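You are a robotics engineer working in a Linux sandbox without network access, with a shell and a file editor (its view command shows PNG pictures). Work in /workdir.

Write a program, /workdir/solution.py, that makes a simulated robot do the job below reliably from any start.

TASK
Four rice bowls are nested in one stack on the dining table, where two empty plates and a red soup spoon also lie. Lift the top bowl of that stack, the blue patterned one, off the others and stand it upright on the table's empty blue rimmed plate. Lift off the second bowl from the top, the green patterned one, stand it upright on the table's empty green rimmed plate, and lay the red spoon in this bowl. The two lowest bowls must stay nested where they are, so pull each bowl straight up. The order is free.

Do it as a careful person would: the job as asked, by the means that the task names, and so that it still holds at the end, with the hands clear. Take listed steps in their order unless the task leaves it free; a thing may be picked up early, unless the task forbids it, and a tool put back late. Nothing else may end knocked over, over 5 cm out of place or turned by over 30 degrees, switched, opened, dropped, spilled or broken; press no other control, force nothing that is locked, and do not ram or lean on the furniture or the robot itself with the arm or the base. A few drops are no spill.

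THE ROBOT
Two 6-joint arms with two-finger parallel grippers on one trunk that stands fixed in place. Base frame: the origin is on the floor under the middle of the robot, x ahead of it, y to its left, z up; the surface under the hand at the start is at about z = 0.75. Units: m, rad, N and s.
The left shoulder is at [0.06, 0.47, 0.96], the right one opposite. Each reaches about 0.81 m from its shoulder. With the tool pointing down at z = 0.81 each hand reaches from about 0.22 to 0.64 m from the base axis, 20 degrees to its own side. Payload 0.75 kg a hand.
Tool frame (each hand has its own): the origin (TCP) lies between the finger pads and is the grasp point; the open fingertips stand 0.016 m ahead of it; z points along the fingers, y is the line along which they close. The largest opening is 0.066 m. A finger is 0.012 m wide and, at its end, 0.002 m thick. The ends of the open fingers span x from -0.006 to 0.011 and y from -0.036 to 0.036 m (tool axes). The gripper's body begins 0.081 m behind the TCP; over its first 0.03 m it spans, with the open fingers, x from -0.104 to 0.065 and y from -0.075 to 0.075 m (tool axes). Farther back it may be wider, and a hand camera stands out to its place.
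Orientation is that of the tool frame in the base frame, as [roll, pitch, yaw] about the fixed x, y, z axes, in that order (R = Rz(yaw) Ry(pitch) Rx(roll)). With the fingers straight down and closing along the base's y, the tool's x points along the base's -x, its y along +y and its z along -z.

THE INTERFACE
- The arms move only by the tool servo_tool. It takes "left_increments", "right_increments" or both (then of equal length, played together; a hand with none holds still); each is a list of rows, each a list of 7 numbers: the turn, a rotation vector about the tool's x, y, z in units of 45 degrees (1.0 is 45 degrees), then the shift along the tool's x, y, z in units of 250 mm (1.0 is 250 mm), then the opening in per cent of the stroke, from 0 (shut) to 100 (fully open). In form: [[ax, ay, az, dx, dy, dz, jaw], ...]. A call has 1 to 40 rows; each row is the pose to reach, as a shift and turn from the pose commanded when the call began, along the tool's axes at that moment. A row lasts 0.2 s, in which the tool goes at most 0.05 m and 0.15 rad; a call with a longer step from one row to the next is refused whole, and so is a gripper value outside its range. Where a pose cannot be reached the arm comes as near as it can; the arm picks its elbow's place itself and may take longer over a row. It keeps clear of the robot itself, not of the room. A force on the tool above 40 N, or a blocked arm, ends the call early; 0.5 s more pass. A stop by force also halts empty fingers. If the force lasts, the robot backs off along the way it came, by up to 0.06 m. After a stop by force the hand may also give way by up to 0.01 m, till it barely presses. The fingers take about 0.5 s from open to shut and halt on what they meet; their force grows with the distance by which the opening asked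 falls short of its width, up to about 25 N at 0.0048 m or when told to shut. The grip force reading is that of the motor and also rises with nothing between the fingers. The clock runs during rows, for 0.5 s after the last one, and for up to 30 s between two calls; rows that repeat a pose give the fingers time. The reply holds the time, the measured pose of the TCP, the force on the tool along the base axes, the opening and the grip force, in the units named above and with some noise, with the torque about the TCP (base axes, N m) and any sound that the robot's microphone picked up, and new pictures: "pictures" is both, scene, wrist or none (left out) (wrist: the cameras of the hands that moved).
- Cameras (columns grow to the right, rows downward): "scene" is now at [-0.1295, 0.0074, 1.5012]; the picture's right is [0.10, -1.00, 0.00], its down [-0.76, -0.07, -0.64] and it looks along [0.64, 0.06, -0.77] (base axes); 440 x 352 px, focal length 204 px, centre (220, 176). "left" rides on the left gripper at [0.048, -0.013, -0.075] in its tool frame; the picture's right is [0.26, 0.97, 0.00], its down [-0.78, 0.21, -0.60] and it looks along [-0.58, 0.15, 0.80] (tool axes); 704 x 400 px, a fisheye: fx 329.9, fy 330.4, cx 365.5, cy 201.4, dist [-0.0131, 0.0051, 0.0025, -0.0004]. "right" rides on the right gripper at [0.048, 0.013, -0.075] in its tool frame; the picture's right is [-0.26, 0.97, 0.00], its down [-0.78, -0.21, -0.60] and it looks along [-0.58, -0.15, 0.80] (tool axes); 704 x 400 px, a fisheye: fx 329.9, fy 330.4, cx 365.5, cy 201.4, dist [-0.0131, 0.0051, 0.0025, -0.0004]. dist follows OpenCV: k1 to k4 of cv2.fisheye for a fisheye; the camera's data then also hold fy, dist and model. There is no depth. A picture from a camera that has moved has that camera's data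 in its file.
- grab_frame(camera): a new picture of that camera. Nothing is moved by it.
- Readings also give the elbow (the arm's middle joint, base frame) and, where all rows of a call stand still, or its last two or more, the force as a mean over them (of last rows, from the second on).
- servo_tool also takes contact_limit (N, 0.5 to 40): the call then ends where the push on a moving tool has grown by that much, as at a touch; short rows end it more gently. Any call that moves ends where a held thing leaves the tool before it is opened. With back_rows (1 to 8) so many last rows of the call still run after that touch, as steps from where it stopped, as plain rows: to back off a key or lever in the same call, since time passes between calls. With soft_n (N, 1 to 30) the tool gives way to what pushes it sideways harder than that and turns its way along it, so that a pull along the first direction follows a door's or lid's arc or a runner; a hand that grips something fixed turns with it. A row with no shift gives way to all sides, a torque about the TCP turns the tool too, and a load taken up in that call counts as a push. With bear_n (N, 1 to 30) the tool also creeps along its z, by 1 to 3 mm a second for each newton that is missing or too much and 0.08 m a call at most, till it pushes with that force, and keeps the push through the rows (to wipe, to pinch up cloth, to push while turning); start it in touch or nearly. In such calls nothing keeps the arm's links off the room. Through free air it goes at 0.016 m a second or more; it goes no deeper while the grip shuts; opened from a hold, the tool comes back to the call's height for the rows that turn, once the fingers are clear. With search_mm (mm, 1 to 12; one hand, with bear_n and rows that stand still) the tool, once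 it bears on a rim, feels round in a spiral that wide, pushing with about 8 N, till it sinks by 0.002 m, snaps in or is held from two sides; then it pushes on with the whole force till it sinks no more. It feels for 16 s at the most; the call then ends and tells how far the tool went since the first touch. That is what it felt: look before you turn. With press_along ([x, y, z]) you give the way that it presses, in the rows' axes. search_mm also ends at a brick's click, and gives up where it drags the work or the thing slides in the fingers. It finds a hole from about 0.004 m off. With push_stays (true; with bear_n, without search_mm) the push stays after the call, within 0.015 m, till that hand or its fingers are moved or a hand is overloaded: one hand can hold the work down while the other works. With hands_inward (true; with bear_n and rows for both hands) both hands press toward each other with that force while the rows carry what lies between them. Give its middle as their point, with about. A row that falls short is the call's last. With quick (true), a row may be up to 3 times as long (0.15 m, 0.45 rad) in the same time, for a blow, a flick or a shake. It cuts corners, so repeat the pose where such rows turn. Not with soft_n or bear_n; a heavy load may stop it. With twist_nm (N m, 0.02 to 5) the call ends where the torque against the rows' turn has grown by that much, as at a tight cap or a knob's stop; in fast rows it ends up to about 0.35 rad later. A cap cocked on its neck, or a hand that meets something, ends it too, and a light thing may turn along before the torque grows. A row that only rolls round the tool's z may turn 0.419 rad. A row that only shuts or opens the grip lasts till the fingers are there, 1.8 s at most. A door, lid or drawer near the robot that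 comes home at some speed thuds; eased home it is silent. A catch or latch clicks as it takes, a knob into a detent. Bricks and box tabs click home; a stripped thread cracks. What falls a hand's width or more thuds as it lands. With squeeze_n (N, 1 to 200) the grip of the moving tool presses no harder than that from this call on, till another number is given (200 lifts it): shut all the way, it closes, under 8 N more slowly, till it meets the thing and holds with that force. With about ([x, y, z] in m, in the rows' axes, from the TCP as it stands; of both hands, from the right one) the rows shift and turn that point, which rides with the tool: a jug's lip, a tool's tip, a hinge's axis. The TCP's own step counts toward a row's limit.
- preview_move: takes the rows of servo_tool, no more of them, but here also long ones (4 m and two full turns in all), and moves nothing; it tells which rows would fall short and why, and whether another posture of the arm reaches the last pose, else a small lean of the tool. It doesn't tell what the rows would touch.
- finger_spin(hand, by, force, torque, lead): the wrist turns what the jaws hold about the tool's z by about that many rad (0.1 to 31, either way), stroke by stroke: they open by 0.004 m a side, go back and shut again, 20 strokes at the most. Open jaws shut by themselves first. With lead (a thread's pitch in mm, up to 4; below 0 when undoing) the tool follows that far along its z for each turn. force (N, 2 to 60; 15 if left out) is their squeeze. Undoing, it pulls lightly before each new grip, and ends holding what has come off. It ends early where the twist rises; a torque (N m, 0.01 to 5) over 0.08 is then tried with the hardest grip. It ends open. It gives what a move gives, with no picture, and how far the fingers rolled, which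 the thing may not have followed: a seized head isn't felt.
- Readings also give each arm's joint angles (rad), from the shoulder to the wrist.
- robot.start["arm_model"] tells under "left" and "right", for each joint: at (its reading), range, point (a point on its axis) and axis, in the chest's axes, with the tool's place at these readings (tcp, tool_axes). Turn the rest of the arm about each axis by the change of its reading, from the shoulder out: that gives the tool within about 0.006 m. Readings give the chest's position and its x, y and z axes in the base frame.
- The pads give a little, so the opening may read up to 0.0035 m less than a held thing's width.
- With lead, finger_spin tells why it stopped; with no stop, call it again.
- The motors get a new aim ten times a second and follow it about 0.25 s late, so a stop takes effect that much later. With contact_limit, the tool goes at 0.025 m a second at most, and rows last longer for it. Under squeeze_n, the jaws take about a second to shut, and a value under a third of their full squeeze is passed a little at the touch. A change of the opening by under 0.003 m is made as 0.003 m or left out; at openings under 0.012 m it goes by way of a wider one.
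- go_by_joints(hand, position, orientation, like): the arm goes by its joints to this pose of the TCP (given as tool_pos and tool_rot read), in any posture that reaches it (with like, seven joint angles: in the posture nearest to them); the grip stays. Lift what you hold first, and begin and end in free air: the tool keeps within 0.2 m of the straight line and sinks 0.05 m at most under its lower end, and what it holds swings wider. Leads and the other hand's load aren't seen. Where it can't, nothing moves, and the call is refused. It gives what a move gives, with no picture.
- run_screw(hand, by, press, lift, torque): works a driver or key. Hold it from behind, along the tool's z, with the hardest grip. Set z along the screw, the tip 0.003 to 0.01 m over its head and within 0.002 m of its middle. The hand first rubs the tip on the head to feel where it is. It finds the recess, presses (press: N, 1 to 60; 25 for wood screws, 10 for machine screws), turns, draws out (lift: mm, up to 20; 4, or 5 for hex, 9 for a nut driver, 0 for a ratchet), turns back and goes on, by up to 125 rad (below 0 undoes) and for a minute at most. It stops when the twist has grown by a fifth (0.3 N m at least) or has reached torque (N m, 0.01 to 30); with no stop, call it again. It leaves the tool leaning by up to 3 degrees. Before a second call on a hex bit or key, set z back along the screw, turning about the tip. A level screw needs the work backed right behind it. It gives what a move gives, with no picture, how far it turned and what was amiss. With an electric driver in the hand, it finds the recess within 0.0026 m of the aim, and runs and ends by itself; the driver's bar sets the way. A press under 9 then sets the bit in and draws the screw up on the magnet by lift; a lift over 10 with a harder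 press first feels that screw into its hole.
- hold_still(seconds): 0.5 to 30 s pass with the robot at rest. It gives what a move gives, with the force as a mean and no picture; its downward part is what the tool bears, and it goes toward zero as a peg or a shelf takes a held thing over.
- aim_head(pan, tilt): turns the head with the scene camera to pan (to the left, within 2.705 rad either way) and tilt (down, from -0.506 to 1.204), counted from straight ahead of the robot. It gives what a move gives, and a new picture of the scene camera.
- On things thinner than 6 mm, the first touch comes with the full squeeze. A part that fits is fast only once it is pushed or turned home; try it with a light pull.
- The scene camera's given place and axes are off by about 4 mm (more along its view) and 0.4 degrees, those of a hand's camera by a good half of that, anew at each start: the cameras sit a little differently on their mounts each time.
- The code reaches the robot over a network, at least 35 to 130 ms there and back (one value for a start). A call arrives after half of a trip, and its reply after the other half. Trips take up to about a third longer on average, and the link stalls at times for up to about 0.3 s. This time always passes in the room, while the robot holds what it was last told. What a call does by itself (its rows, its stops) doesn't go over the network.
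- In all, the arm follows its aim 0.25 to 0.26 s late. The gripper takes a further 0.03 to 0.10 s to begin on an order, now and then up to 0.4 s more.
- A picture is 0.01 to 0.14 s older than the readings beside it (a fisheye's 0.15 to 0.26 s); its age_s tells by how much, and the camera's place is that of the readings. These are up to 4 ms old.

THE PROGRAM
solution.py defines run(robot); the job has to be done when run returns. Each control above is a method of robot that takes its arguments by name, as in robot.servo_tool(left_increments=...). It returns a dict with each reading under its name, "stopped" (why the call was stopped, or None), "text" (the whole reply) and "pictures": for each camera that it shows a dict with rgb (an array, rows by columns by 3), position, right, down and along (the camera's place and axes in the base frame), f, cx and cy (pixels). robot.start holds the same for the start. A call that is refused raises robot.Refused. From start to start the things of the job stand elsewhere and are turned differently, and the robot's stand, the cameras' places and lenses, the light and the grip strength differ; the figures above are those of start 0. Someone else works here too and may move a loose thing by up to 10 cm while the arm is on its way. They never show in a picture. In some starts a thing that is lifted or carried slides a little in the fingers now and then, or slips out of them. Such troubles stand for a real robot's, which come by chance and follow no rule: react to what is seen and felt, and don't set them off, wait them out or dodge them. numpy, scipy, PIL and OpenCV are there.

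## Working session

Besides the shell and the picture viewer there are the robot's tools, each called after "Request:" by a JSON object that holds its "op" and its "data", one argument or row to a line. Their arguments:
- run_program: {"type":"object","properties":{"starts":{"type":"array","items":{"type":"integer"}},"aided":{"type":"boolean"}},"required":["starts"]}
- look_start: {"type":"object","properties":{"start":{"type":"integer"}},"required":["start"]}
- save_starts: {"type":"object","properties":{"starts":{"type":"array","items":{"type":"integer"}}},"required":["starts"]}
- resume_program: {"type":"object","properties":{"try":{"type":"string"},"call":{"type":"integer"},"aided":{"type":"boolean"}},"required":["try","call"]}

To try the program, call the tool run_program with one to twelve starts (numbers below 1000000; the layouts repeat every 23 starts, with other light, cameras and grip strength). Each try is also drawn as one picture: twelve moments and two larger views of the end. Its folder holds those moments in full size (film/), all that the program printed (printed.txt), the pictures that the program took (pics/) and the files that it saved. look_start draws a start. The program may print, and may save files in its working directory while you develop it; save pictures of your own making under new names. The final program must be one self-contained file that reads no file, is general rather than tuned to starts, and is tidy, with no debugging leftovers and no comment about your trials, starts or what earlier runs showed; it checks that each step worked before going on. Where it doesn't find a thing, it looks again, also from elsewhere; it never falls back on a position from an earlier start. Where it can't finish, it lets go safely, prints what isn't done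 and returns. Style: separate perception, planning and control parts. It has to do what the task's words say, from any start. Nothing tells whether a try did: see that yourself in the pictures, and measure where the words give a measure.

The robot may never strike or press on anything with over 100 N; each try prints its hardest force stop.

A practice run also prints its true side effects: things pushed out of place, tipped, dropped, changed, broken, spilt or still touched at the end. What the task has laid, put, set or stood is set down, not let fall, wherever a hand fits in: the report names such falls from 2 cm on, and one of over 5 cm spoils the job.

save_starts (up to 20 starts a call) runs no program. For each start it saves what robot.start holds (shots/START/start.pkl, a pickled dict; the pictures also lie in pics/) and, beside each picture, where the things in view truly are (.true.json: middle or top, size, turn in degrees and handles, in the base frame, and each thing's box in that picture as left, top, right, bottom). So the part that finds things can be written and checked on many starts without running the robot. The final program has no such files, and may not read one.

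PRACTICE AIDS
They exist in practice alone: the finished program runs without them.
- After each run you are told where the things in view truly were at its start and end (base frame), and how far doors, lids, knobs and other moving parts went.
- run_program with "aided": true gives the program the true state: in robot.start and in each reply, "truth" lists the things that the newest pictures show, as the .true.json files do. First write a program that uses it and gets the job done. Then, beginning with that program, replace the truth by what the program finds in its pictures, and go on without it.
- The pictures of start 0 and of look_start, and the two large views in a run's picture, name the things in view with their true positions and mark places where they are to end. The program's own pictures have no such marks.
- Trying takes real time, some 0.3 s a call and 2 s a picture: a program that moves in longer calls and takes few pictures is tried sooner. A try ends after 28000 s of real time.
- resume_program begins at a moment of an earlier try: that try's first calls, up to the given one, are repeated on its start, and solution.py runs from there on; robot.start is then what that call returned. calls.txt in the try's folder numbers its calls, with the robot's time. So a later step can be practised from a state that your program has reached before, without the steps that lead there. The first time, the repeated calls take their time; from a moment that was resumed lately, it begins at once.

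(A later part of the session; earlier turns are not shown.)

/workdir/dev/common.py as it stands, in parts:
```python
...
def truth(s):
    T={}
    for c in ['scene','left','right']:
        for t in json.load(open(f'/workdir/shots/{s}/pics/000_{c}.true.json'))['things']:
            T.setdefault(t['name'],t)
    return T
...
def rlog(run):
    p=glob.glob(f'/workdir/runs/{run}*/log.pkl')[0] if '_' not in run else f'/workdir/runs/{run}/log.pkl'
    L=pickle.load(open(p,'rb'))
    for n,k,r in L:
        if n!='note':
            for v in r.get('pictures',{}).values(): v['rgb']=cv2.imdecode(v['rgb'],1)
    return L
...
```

```bash
cd /workdir; cat src/p3.py
```

```text
# ======================================================================================
# Perception: plates and bowls
# ======================================================================================

# How far edges are sought in each round of a fit, in pixels.
SCENE_REACHES = (4, 2.5, 2)
NEAR_REACHES = (14, 7, 3)
WIDE_REACHES = (30, 18, 9, 4, 3)


class Dish:
    """A plate, a bowl or a stack of bowls: circles about one axis, with the origin at the foot."""

    # Doubts of x, y, z and both tilts.
    AT_REST = np.array([0.003, 0.003, 0.0002, 0.001, 0.001])
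    IN_HAND = np.array([0.006, 0.006, 0.002, 0.1, 0.1])
    FALLEN = np.array([0.01, 0.01, 0.008, 0.1, 0.1])

    def __init__(self, foot, rims, body=()):
        self.pose = Pose(foot)
        self.rims, self.body = list(rims), list(body)
        self.doubt = self.AT_REST
        self.pinch = None  # where the fingers hold it, in its own frame

    @classmethod
    def plate(cls, xy):
        return cls([xy[0], xy[1], TABLE_Z], [(PLATE_RADIUS, PLATE_HEIGHT)])

    @classmethod
    def bowls(cls, xy, count=1, foot_z=TABLE_Z):
        rims = [(BOWL_RADIUS, BOWL_HEIGHT + k * BOWL_PITCH) for k in range(count)]
        return cls([xy[0], xy[1], foot_z], rims, BOWL_BODY)

    @property
    def radius(self):
        return self.rims[-1][0]

    @property
    def top(self):
        return self.pose.to_outer([0.0, 0.0, self.rims[-1][1]])

    @property
    def tilt(self):
        return float(np.arccos(min(self.pose.R[2, 2], 1.0)))

    def at(self, pose):
        twin = copy.copy(self)
        twin.pose = pose
        return twin

    def recount(self, change):
        """One bowl more or fewer in this stack."""
        self.rims = Dish.bowls((0, 0), len(self.rims) + change).rims

    def covers(self, eye, points, margin, but=None):
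        """Whether the lines of sight from the eye through these points pass through the dish."""
        eye, points = self.pose.to_inner(eye), self.pose.to_inner(points)
        rays = points - eye
        covered = np.zeros(len(points), bool)
        for ring in self.rims + self.body:
            if ring != but:
                travel = (ring[1] - eye[2]) / np.minimum(rays[:, 2:], -1e-6)
                covered |= np.linalg.norm(eye[:2] + rays[:, :2] * travel, axis=1) < ring[0] + margin
        return covered

    def outline(self, shot, others):
        """The rim points that stand out against the table, with their pixels and outward normals."""
        parts = []
        for rim in self.rims:
            local = circle(*rim, 180)
            points = self.pose.to_outer(local)
            pixels = shot.project(points)
            along = unit(np.roll(pixels, -1, axis=0) - np.roll(pixels, 1, axis=0))
            normals = np.column_stack([along[:, 1], -along[:, 0]])
            normals *= np.sign(np.sum(normals * (pixels - pixels.mean(axis=0))))
            free = shot.sees(pixels) & ~self.covers(shot.camera.p, points, 0.0, but=rim)
            for other in others:
                free &= ~other.covers(shot.camera.p, points, 0.003)
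            parts.append((local[free], pixels[free], normals[free]))
        return [np.vstack(part) for part in zip(*parts)]


class Sighting:
    """Dishes and camera, moved within their doubts till the outlines fit one picture.

    camera_at maps six numbers of unit doubt to the camera's pose; guesses are shifts to begin
    with for some of the dishes; screens are further dishes, which only hide what is behind them.
    """

    def __init__(self, shot, dishes, camera_at, reaches, guesses=None, screens=()):
        self.dishes = list(dishes)
        shot = copy.copy(shot)
        x, sigma = [np.zeros(7)], [np.ones(6), [0.4]]
        for dish in dishes:
            guess = np.zeros(5)
            guess[:2] = (guesses or {}).get(dish, (0.0, 0.0))
            x.append(guess)
            sigma.append(np.maximum(dish.doubt, np.linalg.norm(guess) * np.array([0.5, 0.5, 0, 0, 0])))
        x, sigma = np.concatenate(x), np.concatenate(sigma)

        def gaps(x):
            camera = camera_at(x[:6])
            return [np.sum((shot.project(pose.to_outer(local), camera) - edges) * normals, axis=1) + x[6]
                    for pose, (local, edges, normals) in zip(self._poses(x), matches)]

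        for reach in reaches:
            shot.camera = camera_at(x[:6])
            placed = [dish.at(pose) for dish, pose in zip(dishes, self._poses(x))]
            matches, expected = [], []
            for dish in placed:
                others = [other for other in placed if other is not dish] + list(screens)
                local, pixels, normals = dish.outline(shot, others)
                edges, found = falling_edges(shot.paleness, shot.hidden, pixels, normals, reach, 4.0)
                matches.append((local[found], edges[found], normals[found]))
                expected.append(len(local))
            x, covariance = robust_fit(lambda x: np.concatenate(gaps(x)), x, sigma,
                                       max(0.6, reach / 5), noise=1.5, rounds=3)
        tolerance, self.share, self.least = (0.7, 0.7, 60) if shot.lens.dist is None else (1.4, 0.5, 22)
        self.camera_error, self.camera_doubt = x[:6], covariance[:6, :6]
        self.pose = dict(zip(dishes, self._poses(x)))
        self.expected = dict(zip(dishes, expected))
        self.support = {dish: int(np.sum(np.abs(gap) < tolerance)) for dish, gap in zip(dishes, gaps(x))}

    def _poses(self, x):
        """Each dish's pose; it tilts about the pinch, or else about the middle of its top rim."""
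        poses = []
        for dish, change in zip(self.dishes, x[7:].reshape(-1, 5)):
            pivot = np.array([0.0, 0.0, dish.rims[-1][1]]) if dish.pinch is None else dish.pinch
            R = turn([change[3], change[4], 0.0]) @ dish.pose.R
            poses.append(Pose(dish.pose.to_outer(pivot) + change[:3] - R @ pivot, R))
        return poses

    def shows(self, dish):
        return self.support[dish] >= max(self.least, self.share * self.expected[dish])

    def misses(self, dish):
        """Whether the dish should have been seen and was not."""
        return self.expected[dish] >= 1.3 * self.least and not self.shows(dish)


def find_rings(shot, radius, z, count):
    """Middles of the likeliest pale discs of this radius on the level plane at z."""
    cell = 0.003
    xs, ys = (np.arange(low - radius, high + radius, cell) for low, high in WORK_AREA)
    grid = np.stack([*np.meshgrid(xs, ys, indexing="ij"), np.full((len(xs), len(ys)), z)], axis=-1)
    pixels = shot.project(grid)
    pale = cv2.GaussianBlur(sample(shot.paleness, pixels), (0, 0), 1.2)
    slope = np.stack(np.gradient(pale), axis=-1)
    slope *= (shot.sees(pixels) / (np.linalg.norm(slope, axis=-1) + 4.0))[..., None]
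    half = int(radius / cell) + 5
    offsets = np.stack(np.mgrid[-half:half + 1, -half:half + 1], axis=-1) * cell
    ring = np.exp(-0.5 * ((np.linalg.norm(offsets, axis=-1) - radius) / 0.003) ** 2)
    inward = -unit(offsets) * (ring / ring.sum())[..., None]
    score = sum(cv2.filter2D(slope[..., i].astype(float), -1, inward[..., i],
                             borderType=cv2.BORDER_CONSTANT) for i in range(2))
    peaks = (score == cv2.dilate(score, np.ones((13, 13)))) & (score > 0.08)
    for axis, (low, high) in enumerate(WORK_AREA):
        peaks &= (grid[..., axis] > low) & (grid[..., axis] < high)
    return list(grid[peaks][np.argsort(-score[peaks])[:count], :2])


def follow_dishes(shot, dishes, camera_at, reaches, screens=()):
    """Moves the dishes to where the picture shows them, also those that someone has shifted."""
    seen, guesses = Sighting(shot, dishes, camera_at, reaches, screens=screens), {}
    for dish in dishes:
        for xy in find_rings(shot, dish.radius, dish.top[2], 4) if seen.misses(dish) else []:
            if level_distance(xy, dish.top) < 0.14:
                tried = {**guesses, dish: xy - dish.top[:2]}
                other = Sighting(shot, dishes, camera_at, reaches, tried, screens)
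                if other.shows(dish) and sum(other.support.values()) > sum(seen.support.values()):
                    seen, guesses = other, tried
                    break
    for dish in filter(seen.shows, dishes):
        dish.pose = seen.pose[dish]
    return seen


def find_dishes(shot, model, known=()):
    """All dishes like this model that the scene camera shows beside the known ones, clearest first."""
    found = []
    for xy in find_rings(shot, model.radius, model.top[2], 8):
        dish = model.at(Pose([xy[0], xy[1], model.pose.p[2]]))
        seen = Sighting(shot, [dish], lambda _: shot.camera, SCENE_REACHES, screens=known)
        if seen.shows(dish):
            found.append((seen.support[dish], dish.at(seen.pose[dish])))
    distinct = []
    for _, dish in sorted(found, key=lambda entry: -entry[0]):
        if all(level_distance(dish.top, other.top) > model.radius for other in distinct):
            distinct.append(dish)
    return distinct


def colour_name(tint):
    """Name of a colour that is given relative to the white china beside it."""
    red, green, blue = tint
    if tint.max() - tint.min() < 0.04:
        return None
    if red >= max(green, blue):
        return "brown" if green - blue > 0.2 * (red - blue) else "red"
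    return "blue" if blue > green else "green"


def plate_colour(shot, plate, others):
    """Colour of the thin band inside a plate's edge, if it is blue or green."""
    radii = np.arange(0.066, 0.0785, 0.0005)
    points = np.stack([plate.pose.to_outer(circle(r, PLATE_HEIGHT - 0.001)) for r in radii], axis=1)
    pixels = shot.project(points)
    free = shot.sees(pixels).all(axis=1)
    for other in others:
        free &= ~other.covers(shot.camera.p, points[:, -1], 0.012)
    if free.sum() < 20:
        return None
    colours = shot.colours(pixels[free])
    band = colours[np.arange(len(colours)), colours[..., 0].argmin(axis=1)]
    tint = np.median(band / np.maximum(colours[:, :4].mean(axis=1), 1.0), axis=0)
    name = colour_name(tint)
    return name if name in ("blue", "green") else None


def band_colours(shot, stack):
    """Colours of the bands under the rims of a stack that is seen from the side, top one first."""
    step, slack = 0.0005, 0.008
    count = len(stack.rims)
    depths = np.arange(BAND_DEPTH - slack, BAND_DEPTH + (count - 1) * BOWL_PITCH + slack + step, step)
    facing = bearing(shot.camera.p - stack.top)
    wall = np.array([heading(facing + angle) for angle in np.linspace(-0.3, 0.3, 21)]) * 0.056
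    profile = np.median(shot.colours(shot.project(stack.top + wall - depths[:, None, None] * UP)), axis=1)
    white = np.percentile(profile[int(slack / step):-int(slack / step)], 60, axis=0)
    tints = gaussian_filter1d(profile / np.maximum(white, 1.0), 1.0, axis=0)
    strength = np.ptp(tints, axis=1)
    strength -= gaussian_filter1d(strength, 0.003 / step)
    comb = np.round(np.arange(count) * BOWL_PITCH / step).astype(int)
    first = max(range(len(depths) - comb[-1]), key=lambda i: strength[i + comb].min())
    return [colour_name(tint) for tint in tints[first + comb]]
```

```bash
cd /workdir; cat src/p4.py src/p5.py src/p6.py
```

```text
# ======================================================================================
# Planning: poses of the hand
# ======================================================================================

PINCH_LEAN = 0.29  # the fingers lie along the bowl's sloping wall
PINCH_DEPTH = 0.006  # of the fingertips under the rim; the next rim is BOWL_PITCH under it
PINCH_RADIUS = 0.0532
RIM_OPENING = 0.034
TRAVEL_Z = 0.95


def park_pose(arm):
    return Pose([0.30, 0.35 * arm.sign, 1.03], np.diag([-1.0, 1.0, -1.0]))


def toward_shoulder(arm, point):
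    return heading(bearing(arm.kinematics.shoulder - point))


def rim_pinch(arm, bowl):
    """The pose that pinches the top bowl's wall on the side of this arm's shoulder."""
    axis = bowl.pose.R[:, 2]
    outward = toward_shoulder(arm, bowl.top)
    outward = unit(outward - axis * (outward @ axis))
    z = -np.cos(PINCH_LEAN) * axis - np.sin(PINCH_LEAN) * outward
    y = (np.cos(PINCH_LEAN) * outward - np.sin(PINCH_LEAN) * axis) * arm.sign
    rim = bowl.top + PINCH_RADIUS * outward
    return Pose(rim + (PINCH_DEPTH - FINGER_TIP) * z, np.column_stack([np.cross(y, z), y, z]))


def seat_on(dish):
    """Where the foot of a bowl rests on this plate or in this bowl."""
    rise = len(dish.rims) * BOWL_PITCH if dish.body else PLATE_FLOOR
    return dish.pose.p + rise * UP


def setting_pose(arm, bowl, foot):
    """The pose in which the held bowl stands upright at this place, its pinch toward the shoulder."""
    yaw = bearing(toward_shoulder(arm, foot)) - bearing(bowl.pinch)
    return Pose(foot, turn(yaw * UP)) @ bowl.pose.inverse()


def viewing_pose(arm, point, pitch, distance, rise):
    """A pose short of this point whose camera faces it from the side of the arm's shoulder."""
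    outward = toward_shoulder(arm, point)
    z = -np.cos(pitch) * UP - np.sin(pitch) * outward
    x = np.cos(pitch) * outward - np.sin(pitch) * UP
    return Pose(point + distance * outward + rise * UP, np.column_stack([x, np.cross(z, x), z]))


def top_view(arm, dish):
    return viewing_pose(arm, dish.top, 0.0, 0.03, 0.0)


def side_view(arm, stack):
    """The pose from which the camera sees the bands under the stack's rims."""
    return viewing_pose(arm, stack.top, 0.38, 0.10, -0.03)


# ======================================================================================
# Control: one arm
# ======================================================================================

class Failure(Exception):
    """A step cannot be done."""


class Slip(Failure):
    """The held thing has left the fingers."""


class Blocked(Failure):
    """The hand has met something on its way."""


class Arm:
    """An arm that is commanded in true poses, making up for its friction and its reading errors."""

    PLAY = np.array([2.0, 18.0, 9.0, 3.0, 5.0, 3.0]) * 1e-3  # how far each joint trails its aim
    EMPTY = 0.001  # shut jaws that are no wider than this hold nothing

    def __init__(self, robot, side):
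        self.robot, self.side = robot, side
        self.sign = 1 if side == "left" else -1
        self.kinematics = Kinematics(robot.start, side)
        self.offset = np.zeros(6)  # true joint angles less the read ones
        self.doubt = np.diag(np.radians([1.0, 1.0, 1.2, 2.0, 2.0, 2.5]) ** 2)
        self.lead = np.zeros(6)
        self.jaw = MAX_OPENING
        self.load = None  # the held thing, with its pose in the tool frame
        self.oriented = False
        self._read(robot.start)
        self.aim = self.joints
        self.told_seat = self.reading.inverse() @ told_camera(robot.start["pictures"][side])
        self.seat = self.told_seat  # the camera's pose in the tool frame

    @property
    def pose(self):
        return self.kinematics.forward(self.joints + self.offset)

    def _read(self, reply):
        self.joints = np.array(reply[self.side + "_joint angles"])[self.kinematics.moving]
        self.opening = reply[self.side + "_opening"]
        rotation = Rotation.from_euler("xyz", reply[self.side + "_tool_rot"]).as_matrix()
        self._read_tool(Pose(reply[self.side + "_tool_pos"], rotation))

    def _read_tool(self, tool):
        self.reading = tool
        joints = self.kinematics.inverse(tool, self.joints)
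        self.joints = self.joints if joints is None else joints

    # ---- camera ----

    def _picture(self):
        """A new picture; its camera's told place is also the newest reading of the arm."""
        picture = self.robot.grab_frame(camera=self.side)["pictures"][self.side]
        self._read_tool(told_camera(picture) @ self.told_seat.inverse())
        return picture

    def calibrate_camera(self, picture=None):
        """Finds the camera's seat from the open fingers; tells how well their outline fitted."""
        picture = picture or self._picture()
        self.seat, quality = locate_hand_camera(picture, self.told_seat, self.opening)
        return quality

    def shot(self):
        picture = self._picture()
        return Shot(picture, self.pose @ self.seat).hide_robot()

    def camera_at(self, error):
        offset = self.offset + np.linalg.cholesky(self.doubt) @ error
        return self.kinematics.forward(self.joints + offset) @ self.seat

    def learn(self, sighting):
        root = np.linalg.cholesky(self.doubt)
        self.offset = self.offset + root @ sighting.camera_error
        self.doubt = root @ sighting.camera_doubt @ root.T
        self.oriented = True

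    def _forget(self, degrees):
        """The reading errors change with posture and load."""
        self.doubt = self.doubt + np.eye(6) * np.radians(degrees) ** 2

    # ---- motion ----

    def trace(self, goals, step=0.024):
        """True joint angles along straight lines through the goals, or None if they are out of reach."""
        path, pose = [self.joints + self.offset], self.pose
        for goal in goals:
            twist = pose.twist_to(goal)
            length = max(np.linalg.norm(twist[:3]), np.linalg.norm(twist[3:]) / 3.5)
            for part in np.linspace(0, 1, int(length / step) + 2)[1:]:
                path.append(self.kinematics.inverse(pose.nudged(part * twist), path[-1]))
                if path[-1] is None:
                    return None
            pose = goal

    def move(self, *goals, step=0.024, jaw=None, steady=False):
        """Goes along straight lines through the goals, by this step in each row.

        A joint that turns back is led by its play. With steady, the leads stay as they are, which
        is more exact for going on in the same direction.
        """
        path = self.trace(goals, step)
        if path is None:
            raise Failure(f"the {self.side} arm cannot reach {np.round(goals[-1].p, 2)}")
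        sag = self.aim - self.joints - self.lead
        lead, aims = self.lead, [self.aim]
        for joints, change in zip(path[1:], np.diff(path, axis=0)):
            if not steady:
                lead = np.clip(lead + 10 * change, -self.PLAY, self.PLAY)
            aim = joints - self.offset + sag + lead
            aims += list(np.linspace(aims[-1], aim, self._rows_between(aims[-1], aim) + 1)[1:])
        self.jaw = self.jaw if jaw is None else jaw
        before = self.joints
        stopped = self._play(aims[1:] + aims[-1:])
        self._forget(0.1 + 0.6 * np.abs(self.joints - before).max())
        sliding = ((self.joints - before) * np.sign(lead) > 0.002) & (np.abs(lead) >= self.PLAY)
        remaining = np.clip(self.aim - sag - self.joints, -self.PLAY, self.PLAY)
        self.lead = remaining if stopped else np.where(sliding, lead, remaining)
        self._check(stopped)

    def _rows_between(self, aim, following):
        twist = self.kinematics.forward(aim).twist_to(self.kinematics.forward(following))
        return int(max(np.linalg.norm(twist[:3]) / 0.04, np.linalg.norm(twist[3:]) / 0.12)) + 1

    def _play(self, aims, **options):
        """Sends the aims as rows; returns why they were cut short, if they were."""
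        for first in range(0, len(aims), 40):
            origin, rows = self.kinematics.forward(self.aim).inverse(), []
            for aim in aims[first:first + 40]:
                change = origin @ self.kinematics.forward(aim)
                row = [*rotvec_of(change.R) / (np.pi / 4), *change.p / 0.25, 100 * self.jaw / MAX_OPENING]
                rows.append([float(value) for value in row])
                self.aim = aim
            reply = self.robot.servo_tool(**{self.side + "_increments": rows}, **options)
            self._read(reply)
            if reply["stopped"]:
                self.aim = self.joints
                return reply["stopped"]
        return None

    def _check(self, stopped):
        if self.load is not None and self.opening < self.EMPTY:
            self.load = None
            raise Slip(f"the thing slipped from the {self.side} hand")
        if stopped:
            raise Blocked(f"the {self.side} arm was stopped: {stopped}")

    def rise(self, z, step=0.024):
        """Straight up to this height, or as far toward it as the arm reaches."""
        for height in np.arange(z - self.pose.p[2], 0.003, -0.01):
            goal = self.pose.shifted(height * UP)
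            if self.trace([goal], step) is not None:
                return self.move(goal, step=step)

    def set_jaw(self, opening):
        self.jaw = opening
        self._check(self._play([self.aim] * 3))

    def take(self, load):
        self.load = load
        self._forget(0.4)

    def release(self, opening):
        self.load = None
        self.set_jaw(opening)
        self._forget(0.4)cat: src/p4.py: No such file or directory
```

```bash
cd /workdir; cat src/p7.py src/p8.py; cat dev/rec.py dev/common.py dev/show.py dev/pic.py
```

```text
# ======================================================================================
# Control: looking, taking and setting down
# ======================================================================================

ONE_WALL = 0.0066  # jaws that stay wider than this hold two bowls' walls


class Workplace:
    """The robot at the table: what it knows of the dishes, and the skills that handle them."""

    def __init__(self, robot):
        self.robot = robot
        self.left, self.right = Arm(robot, "left"), Arm(robot, "right")
        self.dishes = []

    # ---- looking ----

    def prepare(self):
        """Takes both hands out of the head's view and calibrates their cameras."""
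        for arm in (self.left, self.right):
            quality = arm.calibrate_camera(self.robot.start["pictures"][arm.side])
            self.park(arm)
            if quality < 0.75:
                arm.calibrate_camera()

    def park(self, arm):
        arm.rise(TRAVEL_Z)
        arm.move(park_pose(arm))

    def scene_shots(self):
        """Pictures from the head, each with another aim."""
        for pan, tilt in ((0.0, 0.9), (0.25, 1.05), (-0.25, 0.8)):
            yield Shot(self.robot.aim_head(pan=pan, tilt=tilt)["pictures"]["scene"]).hide_robot()

    def look(self, arm, wanted, may_hide=False):
        """Corrects the arm's errors and the dishes' places by a new picture of the hand's camera.

        Returns that picture if it shows the wanted dish, or, with may_hide, could not have shown it.
        """
        shot = arm.shot()
        screens = [self._see_held_bowl(arm, shot)] if isinstance(arm.load, Dish) else []
        reaches = NEAR_REACHES if arm.oriented else WIDE_REACHES
        seen = follow_dishes(shot, self.dishes, arm.camera_at, reaches, screens)
        before = arm.pose  #D
        if any(map(seen.shows, self.dishes)):
            arm.learn(seen)
            shot.camera = arm.pose @ arm.seat
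        note('look', arm.side, d=before.twist_to(arm.pose), sup=[(seen.support[d], seen.expected[d]) for d in self.dishes], pos=[d.top for d in self.dishes], offset=arm.offset, ok=seen.shows(wanted), shot=(shot.camera.p, shot.camera.R), dishes=[(d.pose.p, d.pose.R, d.rims) for d in self.dishes + screens])  #D
        return shot if seen.shows(wanted) or (may_hide and not seen.misses(wanted)) else None

    def _see_held_bowl(self, arm, shot):
        """Finds how the bowl hangs in the fingers; returns it with its pose in the room."""
        bowl = arm.load.at(arm.pose @ arm.load.pose)
        fits = (Sighting(shot, [bowl], lambda _: shot.camera, reaches) for reaches in (SCENE_REACHES, NEAR_REACHES, WIDE_REACHES))
        seen = max(fits, key=lambda fit: fit.support[bowl])
        note('held', arm.side, sup=(seen.support[bowl], seen.expected[bowl]), d=bowl.pose.twist_to(seen.pose[bowl]), tilt=bowl.at(seen.pose[bowl]).tilt, top=bowl.at(seen.pose[bowl]).top)  #D
        if seen.shows(bowl):
            bowl.pose = seen.pose[bowl]
            arm.load.pose = arm.pose.inverse() @ bowl.pose
        return bowl

    def search(self, arm, dish):
        """Looks for a dish that is not where it was: from higher up, then from the head."""
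        note('search')  #D
        arm.rise(TRAVEL_Z + 0.03)
        if self.look(arm, dish):
            return
        for shot in self.scene_shots():
            if follow_dishes(shot, self.dishes, lambda _: shot.camera, SCENE_REACHES).shows(dish):
                return
            self.park(arm)
        raise Failure("a dish is no longer to be seen")

    def approach(self, arm, dish, goal, heights, jaw=None, may_hide=False):
        """Comes down over goal(), which follows the dish, and looks from each of these heights.

        Begins anew from the top wherever the dish turns out to be elsewhere. Returns the last picture.
        """
        for _ in range(5):
            for stage, height in enumerate(heights):
                arm.move(goal().shifted(height * UP), step=0.024 if stage == 0 else 0.012, jaw=jaw)
                shot = self.look(arm, dish, may_hide or stage > 0)
                if not shot:
                    self.search(arm, dish)
                    break
                if level_distance(arm.pose.p, goal().p) > (0.03 if stage == 0 else 0.01):
                    arm.rise(goal().p[2] + heights[0])
                    break
            else:
                return shot
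        raise Failure("the hand does not get over the dish")

    # ---- bowls ----

    def pinch_rim(self, arm, stack):
        """Shuts the fingers on the wall of the top bowl, and of that one alone."""
        def goal():
            return rim_pinch(arm, stack).shifted(higher * UP)

        higher = 0.0
        for _ in range(5):
            self.approach(arm, stack, goal, (0.09, 0.04, 0.016), jaw=RIM_OPENING)
            arm.move(goal().shifted(0.004 * UP), step=0.004, steady=True)
            if not self.look(arm, stack):
                continue
            arm.move(goal(), step=0.002, steady=True)
            error = arm.pose.p - goal().p
            note('pinch', err=error)  #D
            if -0.0015 < error[2] < 0.002 and np.linalg.norm(error[:2]) < 0.004:
                arm.set_jaw(0.012)
                arm.set_jaw(0.0)
                note('shut', err=arm.pose.p - goal().p, opening=arm.opening)  #D
                if arm.EMPTY < arm.opening < ONE_WALL:
                    return
                higher += 0.001 if arm.opening > arm.EMPTY else -0.001
                arm.set_jaw(RIM_OPENING)
            arm.rise(arm.pose.p[2] + 0.03, step=0.012)
        raise Failure("the fingers do not get hold of one bowl's rim")

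    def lift_bowl(self, arm, stack):
        """Pulls the top bowl straight up till it is clear of the others."""
        self.pinch_rim(arm, stack)
        pose = stack.pose @ Pose((len(stack.rims) - 1) * BOWL_PITCH * UP)
        bowl = Dish.bowls((0, 0)).at(arm.pose.inverse() @ pose)
        bowl.doubt, bowl.pinch = Dish.IN_HAND, bowl.pose.to_inner([0.0, 0.0, FINGER_TIP - 0.003])
        arm.take(bowl)
        stack.recount(-1)
        if not stack.rims:
            self.dishes.remove(stack)
        start = arm.pose
        arm.move(start.shifted(0.02 * UP), step=0.004)
        arm.move(start.shifted(0.07 * UP), step=0.012)

    def set_bowl(self, arm, base):
        """Stands the held bowl on this plate or in this bowl; returns the bowls that stand there then."""
        def goal():
            return setting_pose(arm, arm.load, seat_on(base))

        clear = max(dish.top[2] for dish in self.dishes) + 0.016 - seat_on(base)[2]
        arm.rise(goal().p[2] + clear)
        self.approach(arm, base, goal, (clear, 0.04, 0.014), may_hide=bool(base.body))
        arm.move(goal().shifted(-0.001 * UP), step=0.003, steady=True)
        note('set', err=arm.pose.p - goal().p)  #D
        arm.release(0.012)
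        arm.set_jaw(RIM_OPENING)
        if base.body:
            base.recount(+1)
        else:
            base = Dish.bowls(base.pose.p, 1, seat_on(base)[2])
            self.dishes.append(base)
        arm.rise(arm.pose.p[2] + 0.09, step=0.012)
        return base

    def move_bowl(self, arm, stack, base):
        try:
            self.lift_bowl(arm, stack)
            bowls = self.set_bowl(arm, base)
        except Failure:
            arm.shot(); next(self.scene_shots()); arm.rise(1.0); arm.shot(); self.park(arm); next(self.scene_shots())  #D
            raise
        if not self.look(arm, bowls):
            raise Failure("the bowl is not seen where it was set down")
        return bowls


# ======================================================================================
# The job
# ======================================================================================

class Job:
    def __init__(self, robot):
        self.place = Workplace(robot)
        self.stack, self.plates, self.bowls = None, {}, {}
        self.to_do = ["the blue bowl on the blue rimmed plate",
                      "the green bowl on the green rimmed plate",
                      "the red spoon in the green bowl"]

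    def arm_for(self, dish):
        return self.place.left if dish.top[1] > self.stack.top[1] else self.place.right

    def find_dishes(self):
        """Finds the stack, and returns the plates round it, the nearest first."""
        for shot in self.place.scene_shots():
            stacks = find_dishes(shot, Dish.bowls((0, 0), BOWL_COUNT))
            plates = find_dishes(shot, Dish.plate((0, 0)), stacks[:1])
            if stacks:
                plates = [plate for plate in plates if level_distance(plate.top, stacks[0].top) < 0.36]
                if len(plates) >= 2:
                    self.stack = stacks[0]
                    self.place.dishes = [self.stack] + plates
                    return plates
        raise Failure("the stack and the two plates are not to be seen")

    def read_plates(self, plates):
        """Tells the plates apart by the colour of their rims."""
        for plate in sorted(plates, key=lambda plate: -plate.top[1]):
            arm, others = self.arm_for(plate), [dish for dish in self.place.dishes if dish is not plate]
            for height in (0.15, 0.12):
                shot = self.place.approach(arm, plate, lambda: top_view(arm, plate), (height,))
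                colour = plate_colour(shot, plate, others)
                note('plate', colour)  #D
                if colour:
                    self.plates[colour] = plate
                    break
            if colour != "blue":
                self.place.park(arm)
        if len(self.plates) < 2:
            raise Failure("there is no blue rimmed and green rimmed plate to be seen")

    def read_stack(self):
        """The bowls' colours from the top down, read from the side."""
        first = self.arm_for(self.plates["blue"])
        for arm in (first, self.place.left if first is self.place.right else self.place.right):
            self.place.approach(arm, self.stack, lambda: side_view(arm, self.stack), (0.11,))
            arm.move(side_view(arm, self.stack), step=0.012)
            shot = arm.shot()
            colours = band_colours(shot, self.stack)
            note('bands', colours, shot=(shot.camera.p, shot.camera.R), top=self.stack.top)  #D
            arm.rise(self.stack.top[2] + 0.08)
            if None not in colours and colours.count("blue") == colours.count("green") == 1:
                if arm is not first:
                    self.place.park(arm)
                return colours
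            self.place.park(arm)
        raise Failure("the bowls' colours cannot be told")

    def serve(self, colour):
        """Stands the stack's top bowl on the plate of this colour."""
        plate = self.plates[colour]
        self.bowls[colour] = self.place.move_bowl(self.arm_for(plate), self.stack, plate)
        self.to_do.pop(0)

    def do(self):
        self.place.prepare()
        self.read_plates(self.find_dishes())
        colours = self.read_stack()
        order = "from the top the bowls are " + ", ".join(colours)
        if colours[0] != "blue":
            raise Failure(order + ": the blue one is not on top")
        self.serve("blue")
        holder, server = self.arm_for(self.plates["blue"]), self.arm_for(self.plates["green"])
        if colours[1] == "green":
            self.place.park(holder)
            self.serve("green")
        elif colours[2] == "green" and MAY_LIFT_COVERING_BOWL:
            self.place.move_bowl(holder, self.stack, self.bowls["blue"])
            self.place.park(holder)
            self.serve("green")
            self.place.park(server)
            self.place.move_bowl(holder, self.bowls["blue"], self.stack)
            self.place.park(holder)
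        else:
            raise Failure(order + ": the green one is among the two lowest, which must stay nested")

    def withdraw(self):
        for arm in (self.place.left, self.place.right):
            self.place.park(arm)


def run(robot):
    job = Job(robot)
    try:
        job.do()
    except Failure as failure:
        print(f"Stopped: {failure}.")
    job.withdraw()


# ---- development recorder (not part of the final program) ----
import pickle as _pickle, traceback as _tb
_LOG = []
def note(*a, **k):
    _LOG.append(('note', a, k))
class _Rec:
    def __init__(s, robot):
        s._r = robot; s.start = robot.start; s.Refused = robot.Refused; _LOG.append(('start', {}, s._pack(robot.start)))
    def _pack(s, r):
        r = dict(r); r['pictures'] = {k: {**v, 'rgb': cv2.imencode('.png', np.asarray(v['rgb']))[1]} for k, v in (r.get('pictures') or {}).items()}
        return r
    def __getattr__(s, name):
        def call(**k):
            try: r = getattr(s._r, name)(**k)
            except s.Refused as e:
                _LOG.append((name, k, {'refused': str(e)})); raise
            _LOG.append((name, k, s._pack(r))); return r
        return call
_run = run
def run(robot):
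    try: _run(_Rec(robot))
    except Exception: print(_tb.format_exc()[-900:])
    finally: _pickle.dump(_LOG, open('log.pkl', 'wb'))
import pickle, json, numpy as np, cv2
def load(s):
    return pickle.load(open(f'/workdir/shots/{s}/start.pkl','rb'))
def truth(s):
    T={}
    for c in ['scene','left','right']:
        for t in json.load(open(f'/workdir/shots/{s}/pics/000_{c}.true.json'))['things']:
            T.setdefault(t['name'],t)
    return T
def log(run):
    return pickle.load(open(f'/workdir/runs/{run}/log.pkl','rb'))
def sheet(ims,cols,name='v.png',scale=1.0,labels=None):
    ims=[np.ascontiguousarray(i) for i in ims]
    if scale!=1: ims=[cv2.resize(i,None,fx=scale,fy=scale,interpolation=cv2.INTER_AREA if scale<1 else cv2.INTER_CUBIC) for i in ims]
    H=max(i.shape[0] for i in ims); W=max(i.shape[1] for i in ims)
    ims=[cv2.copyMakeBorder(i,0,H-i.shape[0],0,W-i.shape[1],0) for i in ims]
    if labels:
        for i,l in zip(ims,labels): cv2.putText(i,str(l),(4,14),0,0.5,(0,0,0),3); cv2.putText(i,str(l),(4,14),0,0.5,(255,255,0),1)
    while len(ims)%cols: ims.append(np.zeros_like(ims[0]))
    M=np.vstack([np.hstack(ims[i:i+cols]) for i in range(0,len(ims),cols)])
    cv2.imwrite('/workdir/dev/'+name,M[...,::-1])
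import glob
def rlog(run):
    p=glob.glob(f'/workdir/runs/{run}*/log.pkl')[0] if '_' not in run else f'/workdir/runs/{run}/log.pkl'
    L=pickle.load(open(p,'rb'))
    for n,k,r in L:
        if n!='note':
            for v in r.get('pictures',{}).values(): v['rgb']=cv2.imdecode(v['rgb'],1)
    return L
np.set_printoptions(precision=1,suppress=True,linewidth=180)
def src(*n):
    import __main__
    exec(''.join(open(f'/workdir/src/p{i}.py').read() for i in n),__main__.__dict__)
from common import *
import sys
def show(run,lo=0,hi=9999,only=None):
    L=rlog(run)
    for i,(n,k,r) in enumerate(L):
        if not lo<=i<=hi: continue
        if n=='note' and (not only or k[0] in only):
            if k[0]=='look': s=f"d {r['d'][:3]*1e3} {np.degrees(r['d'][3:])} {r['sup']} {'' if r['ok'] else 'LOST'}"
            elif k[0]=='held': s=f"d {r['d'][:3]*1e3} {np.degrees(r['d'][3:])} {r['sup']} tilt {np.degrees(r['tilt']):.1f}"
            else: s=' '.join(f'{a} {np.round(np.array(b)*1e3,1) if a in ("err","opening","p") else b}' for a,b in r.items() if a not in('shot','top'))
            print(i,*k,' '.join(s.split()))
        elif n!='note' and r.get('stopped'): print(i,n,'t %.1f'%r['time'],'STOP',r['stopped'])
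if __name__=='__main__': show(sys.argv[1],*map(int,sys.argv[2:4]))
from common import *
import sys
src(0,1,2,3)
def frame(L,i):
    """picture at or before log index i, with the fitted dishes of the following look note"""
    j=i
    while L[j][0]=='note' or not L[j][2].get('pictures'): j-=1
    pic=list(L[j][2]['pictures'].values())[0]; im=pic['rgb'].copy()
    if L[i][0]=='note' and 'dishes' in L[i][2]:
        r=L[i][2]; shot=Shot(pic,Pose(*r['shot']))
        for p,R,rims in r['dishes']:
            for q in shot.project(Pose(p,R).to_outer(circle(*rims[-1],40))): cv2.circle(im,tuple(int(v) for v in np.clip(np.round(q*8),-9e4,9e4)),10,(255,0,255),-1,cv2.LINE_AA,3)
    return im
if __name__=='__main__':
    ims=[];lab=[]
    for a in sys.argv[3:]:
        run,idx=a.split(':'); L=rlog(run)
        for i in idx.split(','): ims.append(frame(L,int(i))); lab.append(run+':'+i)
    sheet(ims,int(sys.argv[1]),scale=float(sys.argv[2]),labels=lab)
```

```bash
cd /workdir; python3 - <<'E'
import sys; sys.path.insert(0,'dev')
from common import *
for s in (0,7):
    T=truth(s)
    for n,t in T.items():
        if 'bowl' in n or 'spoon' in n or 'plate' in n: print(s,n,{k:v for k,v in t.items() if k not in('name','box')})
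E
ls runs; ls runs/018_0; cat runs/018_0/printed.txt
```

```text
0 blue flower rice bowl {'centre': [0.42, 0.01, 0.81], 'size': [0.114, 0.114, 0.057], 'yaw': 90.0, 'tilt': 0, 'foot_top_z': [0.782, 0.839]}
0 blue rimmed side plate {'centre': [0.415, -0.155, 0.761], 'size': [0.16, 0.16, 0.021], 'yaw': 90.0, 'tilt': 0, 'foot_top_z': [0.75, 0.771]}
0 green flower rice bowl {'centre': [0.42, 0.01, 0.789], 'size': [0.114, 0.114, 0.057], 'yaw': 90.0, 'tilt': 0, 'foot_top_z': [0.76, 0.818]}
0 green rimmed side plate {'centre': [0.415, 0.18, 0.761], 'size': [0.16, 0.16, 0.021], 'yaw': 90.0, 'tilt': 0, 'foot_top_z': [0.75, 0.771]}
0 melamine soup spoon {'centre': [0.571, 0.14, 0.763], 'size': [0.105, 0.028, 0.025], 'yaw': -90.0, 'tilt': 0, 'foot_top_z': [0.75, 0.775]}
0 red blessing rice bowl {'centre': [0.42, 0.01, 0.8], 'size': [0.114, 0.114, 0.057], 'yaw': 90.0, 'tilt': 0, 'foot_top_z': [0.771, 0.828]}
0 brown blessing rice bowl {'centre': [0.42, 0.01, 0.779], 'size': [0.114, 0.114, 0.057], 'yaw': 90.0, 'tilt': 0, 'foot_top_z': [0.75, 0.807]}
0 china soup spoon {'centre': [0.428, -0.26, 0.763], 'size': [0.105, 0.028, 0.025], 'yaw': -180.0, 'tilt': 0, 'foot_top_z': [0.75, 0.775]}
7 blue flower rice bowl {'centre': [0.42, 0.01, 0.81], 'size': [0.114, 0.114, 0.057], 'yaw': 90.0, 'tilt': 0, 'foot_top_z': [0.781, 0.839]}
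7 blue rimmed side plate {'centre': [0.415, -0.155, 0.761], 'size': [0.16, 0.16, 0.021], 'yaw': 90.0, 'tilt': 0, 'foot_top_z': [0.75, 0.771]}
7 green flower rice bowl {'centre': [0.42, 0.01, 0.789], 'size': [0.114, 0.114, 0.057], 'yaw': 90.0, 'tilt': 0, 'foot_top_z': [0.76, 0.818]}
7 green rimmed side plate {'centre': [0.407, 0.175, 0.761], 'size': [0.16, 0.16, 0.021], 'yaw': 98.0, 'tilt': 0, 'foot_top_z': [0.75, 0.771]}
7 melamine soup spoon {'centre': [0.559, -0.027, 0.763], 'size': [0.105, 0.028, 0.025], 'yaw': -103.0, 'tilt': 0, 'foot_top_z': [0.75, 0.775]}
7 red blessing rice bowl {'centre': [0.42, 0.01, 0.8], 'size': [0.114, 0.114, 0.057], 'yaw': 90.0, 'tilt': 0, 'foot_top_z': [0.771, 0.828]}
7 brown blessing rice bowl {'centre': [0.42, 0.01, 0.779], 'size': [0.114, 0.114, 0.057], 'yaw': 90.0, 'tilt': 0, 'foot_top_z': [0.75, 0.807]}
7 china soup spoon {'centre': [0.428, -0.26, 0.763], 'size': [0.105, 0.028, 0.025], 'yaw': -180.0, 'tilt': 0, 'foot_top_z': [0.75, 0.775]}
003_start0
004_start22
005_start0
005_start13
005_start2
005_start22
006_start0
007_start0
007_start13
007_start2
007_start7
008_start0
009_start0
010_start0
011_start0
012_start0
013_start0
014_start0
015_start0
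016_start0
017_start1
017_start2
017_start3
017_start4
017_start5
017_start6
018_start0
019_start4
019_start5ls: cannot access 'runs/018_0': No such file or directory
cat: runs/018_0/printed.txt: No such file or directory
```

```bash
cd /workdir/dev; python3 show.py 018_0 | head -120
```

```text
Traceback (most recent call last):
  File "/workdir/dev/show.py", line 13, in <module>
    if __name__=='__main__': show(sys.argv[1],*map(int,sys.argv[2:4]))
                             ~~~~^^^^^^^^^^^^^^^^^^^^^^^^^^^^^^^^^^^^^
  File "/workdir/dev/show.py", line 4, in show
    L=rlog(run)
  File "/workdir/dev/common.py", line 25, in rlog
    L=pickle.load(open(p,'rb'))
                  ~~~~^^^^^^^^
FileNotFoundError: [Errno 2] No such file or directory: '/workdir/runs/018_0/log.pkl'
```

```bash
cd /workdir/dev; sed -i "s#p=glob.glob(f'/workdir/runs/{run}\*/log.pkl')\[0\] if '_' not in run else f'/workdir/runs/{run}/log.pkl'#p=glob.glob(f'/workdir/runs/{run}*/log.pkl')[0] if '_' not in run else '/workdir/runs/%s_start%s/log.pkl'%tuple(run.replace('start','').split('_'))#" common.py; cat x/e8.py; ls ../runs/019_start5 ../runs/019_start5/film; cat ../runs/019_start5/printed.txt | head -50
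```

```text
def run(robot):
    global PINCH_DEPTH, toward_shoulder, ONE_WALL
    np.set_printoptions(precision=1, suppress=True, linewidth=180)
    job = Job(robot); W = job.place; W.prepare(); job.read_plates(job.find_dishes()); R = W.right; plate = job.plates['blue']
    PINCH_DEPTH = 0.007
    for k in range(3):
        try:
            W.lift_bowl(R, job.stack); bowl = W.set_bowl(R, plate); break
        except Slip:
            print('slip at first lift'); job.stack.recount(1); R.set_jaw(RIM_OPENING); R.rise(.95)
    PINCH_DEPTH = 0.02; ONE_WALL = .02; base = toward_shoulder
    def state(tag):
        r = robot.grab_frame(camera='right'); b = [t for t in r['truth'] if t['name'].startswith('blue flower')]
        if not b: return 'none'
        b = b[0]; out = R.pose.R[:, 1] * R.sign
        note('state', tag, p=R.pose.to_inner(b['centre']), tilt=b['tilt'], rel=round(float(np.degrees(bearing(out)) - b['yaw']) % 360, 1), yaw=b['yaw'], opening=R.opening)
    for k in range(6):
        toward_shoulder = lambda arm, p, a=(-.2, .1, -.1, .25, 0, -.25)[k]: heading(bearing(base(arm, p)) + a)
        try:
            W.approach(R, bowl, lambda: rim_pinch(R, bowl), (.09, .04), jaw=RIM_OPENING)
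            G = rim_pinch(R, bowl); R.move(G, step=.005, steady=True); state('open')
            R.set_jaw(.012); R.set_jaw(0); state('shut'); R.take('x')
            R.move(G.shifted(.03 * UP), step=.006); state('up3')
            R.move(G.shifted(.06 * UP), step=.012); state('up6')
            R.move(G.shifted([.04, -.06, .06])); state('out')
            R.move(G.shifted(.06 * UP)); state('back')
            R.move(G.shifted(.012 * UP), step=.012); R.move(G.shifted(.002 * UP), step=.003, steady=True); R.release(.012); R.set_jaw(RIM_OPENING); R.rise(.92)
        except Failure as f:
            print(k, f); state('fail'); R.set_jaw(RIM_OPENING); R.rise(.95)
../runs/019_start5:
calls.txt
film
film.png
log.pkl
pics
printed.txt
solution.py

../runs/019_start5/film:
00_0s.png
01_14s.png
02_28s.png
03_47s.png
04_65s.png
05_77s.png
06_96s.png
07_107s.png
08_127s.png
09_146s.png
10_157s.png
11_167s.png
2 the thing slipped from the right hand
4 a dish is no longer to be seen
5 a dish is no longer to be seen
```

```bash
cd /workdir/dev; python3 - <<'E'
from common import *
for run in ('017_4','017_5','019_5'):
    L=rlog(run); print(run)
    held=False
    for i,(n,k,r) in enumerate(L):
        if n=='servo_tool':
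            side='left' if 'left_increments' in k else 'right'
            rows=k[side+'_increments']
            if rows[-1][6]==0 or r['stopped']:
                print(' ',i,'t %.1f'%r['time'],side,len(rows),np.round(np.array(r[side+'_tool_pos'])*1e3),'op %.1f'%(r[side+'_opening']*1e3),'gf',r[side+'_gripper_force'],r['stopped'] or '', r.get('sound','') or '')
E
```

```text
017_4
  36 t 36.5 right 3 [388. -39. 845.] op 3.7 gf 33.1  
  38 t 38.5 right 7 [387. -40. 861.] op 3.2 gf 32.6  
  39 t 40.3 right 6 [388. -38. 913.] op 3.2 gf 32.8  
  40 t 42.5 right 8 [ 393. -188.  910.] op 2.7 gf 33.2  
  44 t 44.4 right 6 [ 392. -185.  861.] op 2.7 gf 33.0  
  48 t 45.9 right 4 [ 391. -182.  834.] op 2.7 gf 32.9  
  52 t 47.8 right 6 [ 392. -180.  820.] op 2.7 gf 33.0  
  89 t 73.7 right 3 [391. -39. 835.] op 2.7 gf 33.1  
  91 t 75.7 right 7 [389. -40. 850.] op 2.5 gf 33.3  
  92 t 77.4 right 6 [391. -40. 906.] op 2.5 gf 32.8  
  93 t 79.7 right 8 [ 393. -142.  904.] op 0.0 gf 26.2 stopped in row 6 (right hand): the held thing left the tool; the commanded pose is now the measured one 
  96 t 82.4 right 5 [ 395. -140.  991.] op 0.0 gf 25.9  
  98 t 85.2 right 11 [ 296. -347. 1031.] op 0.0 gf 25.7  
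  101 t 88.3 right 2 [ 298. -350. 1030.] op 0.0 gf 25.7  
017_5
  36 t 37.4 right 3 [386. -35. 848.] op 4.8 gf 27.2  
  38 t 39.4 right 7 [386. -35. 866.] op 4.3 gf 27.4  
  39 t 41.4 right 6 [387. -33. 916.] op 0.0 gf 21.0 stopped in row 5 (right hand): the held thing left the tool; the commanded pose is now the measured one 
  42 t 44.1 right 5 [385. -32. 985.] op 0.0 gf 21.4  
  44 t 47.8 right 15 [ 300. -337. 1036.] op 0.0 gf 21.0  
  47 t 50.8 right 2 [ 301. -336. 1026.] op 0.0 gf 21.4  
019_5
  29 t 30.3 right 3 [386. -36. 847.] op 4.8 gf 26.5  
  31 t 32.3 right 7 [385. -36. 864.] op 4.3 gf 26.6  
  32 t 34.1 right 6 [384. -33. 917.] op 4.3 gf 26.5  
  33 t 36.2 right 8 [ 369. -193.  913.] op 4.3 gf 27.1  
  37 t 38.2 right 6 [ 373. -192.  859.] op 4.3 gf 27.0  
  41 t 39.7 right 4 [ 375. -191.  834.] op 4.3 gf 26.8  
  45 t 41.8 right 7 [ 376. -190.  820.] op 4.3 gf 26.9  
  60 t 55.2 right 3 [ 375. -183.  805.] op 5.5 gf 26.6  
  63 t 57.2 right 7 [ 370. -181.  837.] op 5.5 gf 26.7  
  66 t 58.7 right 4 [ 371. -183.  865.] op 5.5 gf 27.2  
  69 t 60.1 right 4 [ 411. -242.  866.] op 5.5 gf 27.0  
  72 t 61.6 right 4 [ 373. -182.  866.] op 5.5 gf 26.9  
  75 t 63.4 right 6 [ 369. -184.  818.] op 5.5 gf 26.8  
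  76 t 65.0 right 5 [ 370. -185.  808.] op 5.5 gf 27.3  
  90 t 78.5 right 3 [ 378. -196.  807.] op 2.9 gf 26.5  
  93 t 80.6 right 7 [ 377. -197.  838.] op 2.6 gf 26.9  
  96 t 82.0 right 4 [ 376. -196.  868.] op 2.6 gf 26.6  
  99 t 83.5 right 4 [ 416. -254.  868.] op 2.9 gf 26.7  
  102 t 84.9 right 4 [ 377. -195.  868.] op 2.6 gf 27.4  
  105 t 86.8 right 6 [ 376. -196.  821.] op 2.6 gf 26.9  
  106 t 88.3 right 5 [ 379. -194.  816.] op 2.9 gf 26.5  
  120 t 101.7 right 3 [ 372. -187.  806.] op 4.8 gf 27.4  
  123 t 103.7 right 7 [ 372. -185.  838.] op 4.3 gf 26.9  
  126 t 105.6 right 4 [ 371. -184.  870.] op 0.0 gf 21.1 stopped in row 4 (right hand): the held thing left the tool; the commanded pose is now the measured one 
  148 t 122.1 right 3 [ 370. -210.  807.] op 4.8 gf 27.0  
  151 t 124.0 right 6 [ 367. -208.  836.] op 2.6 gf 27.1  
  154 t 125.4 right 4 [ 365. -206.  865.] op 2.6 gf 27.1  
  157 t 127.0 right 5 [ 405. -264.  865.] op 2.6 gf 26.9  
  160 t 128.5 right 4 [ 368. -207.  867.] op 2.6 gf 26.8  
  163 t 130.3 right 6 [ 367. -208.  824.] op 2.6 gf 27.4  
  164 t 132.3 right 7 [ 366. -210.  804.] op 4.3 gf 26.9  
```

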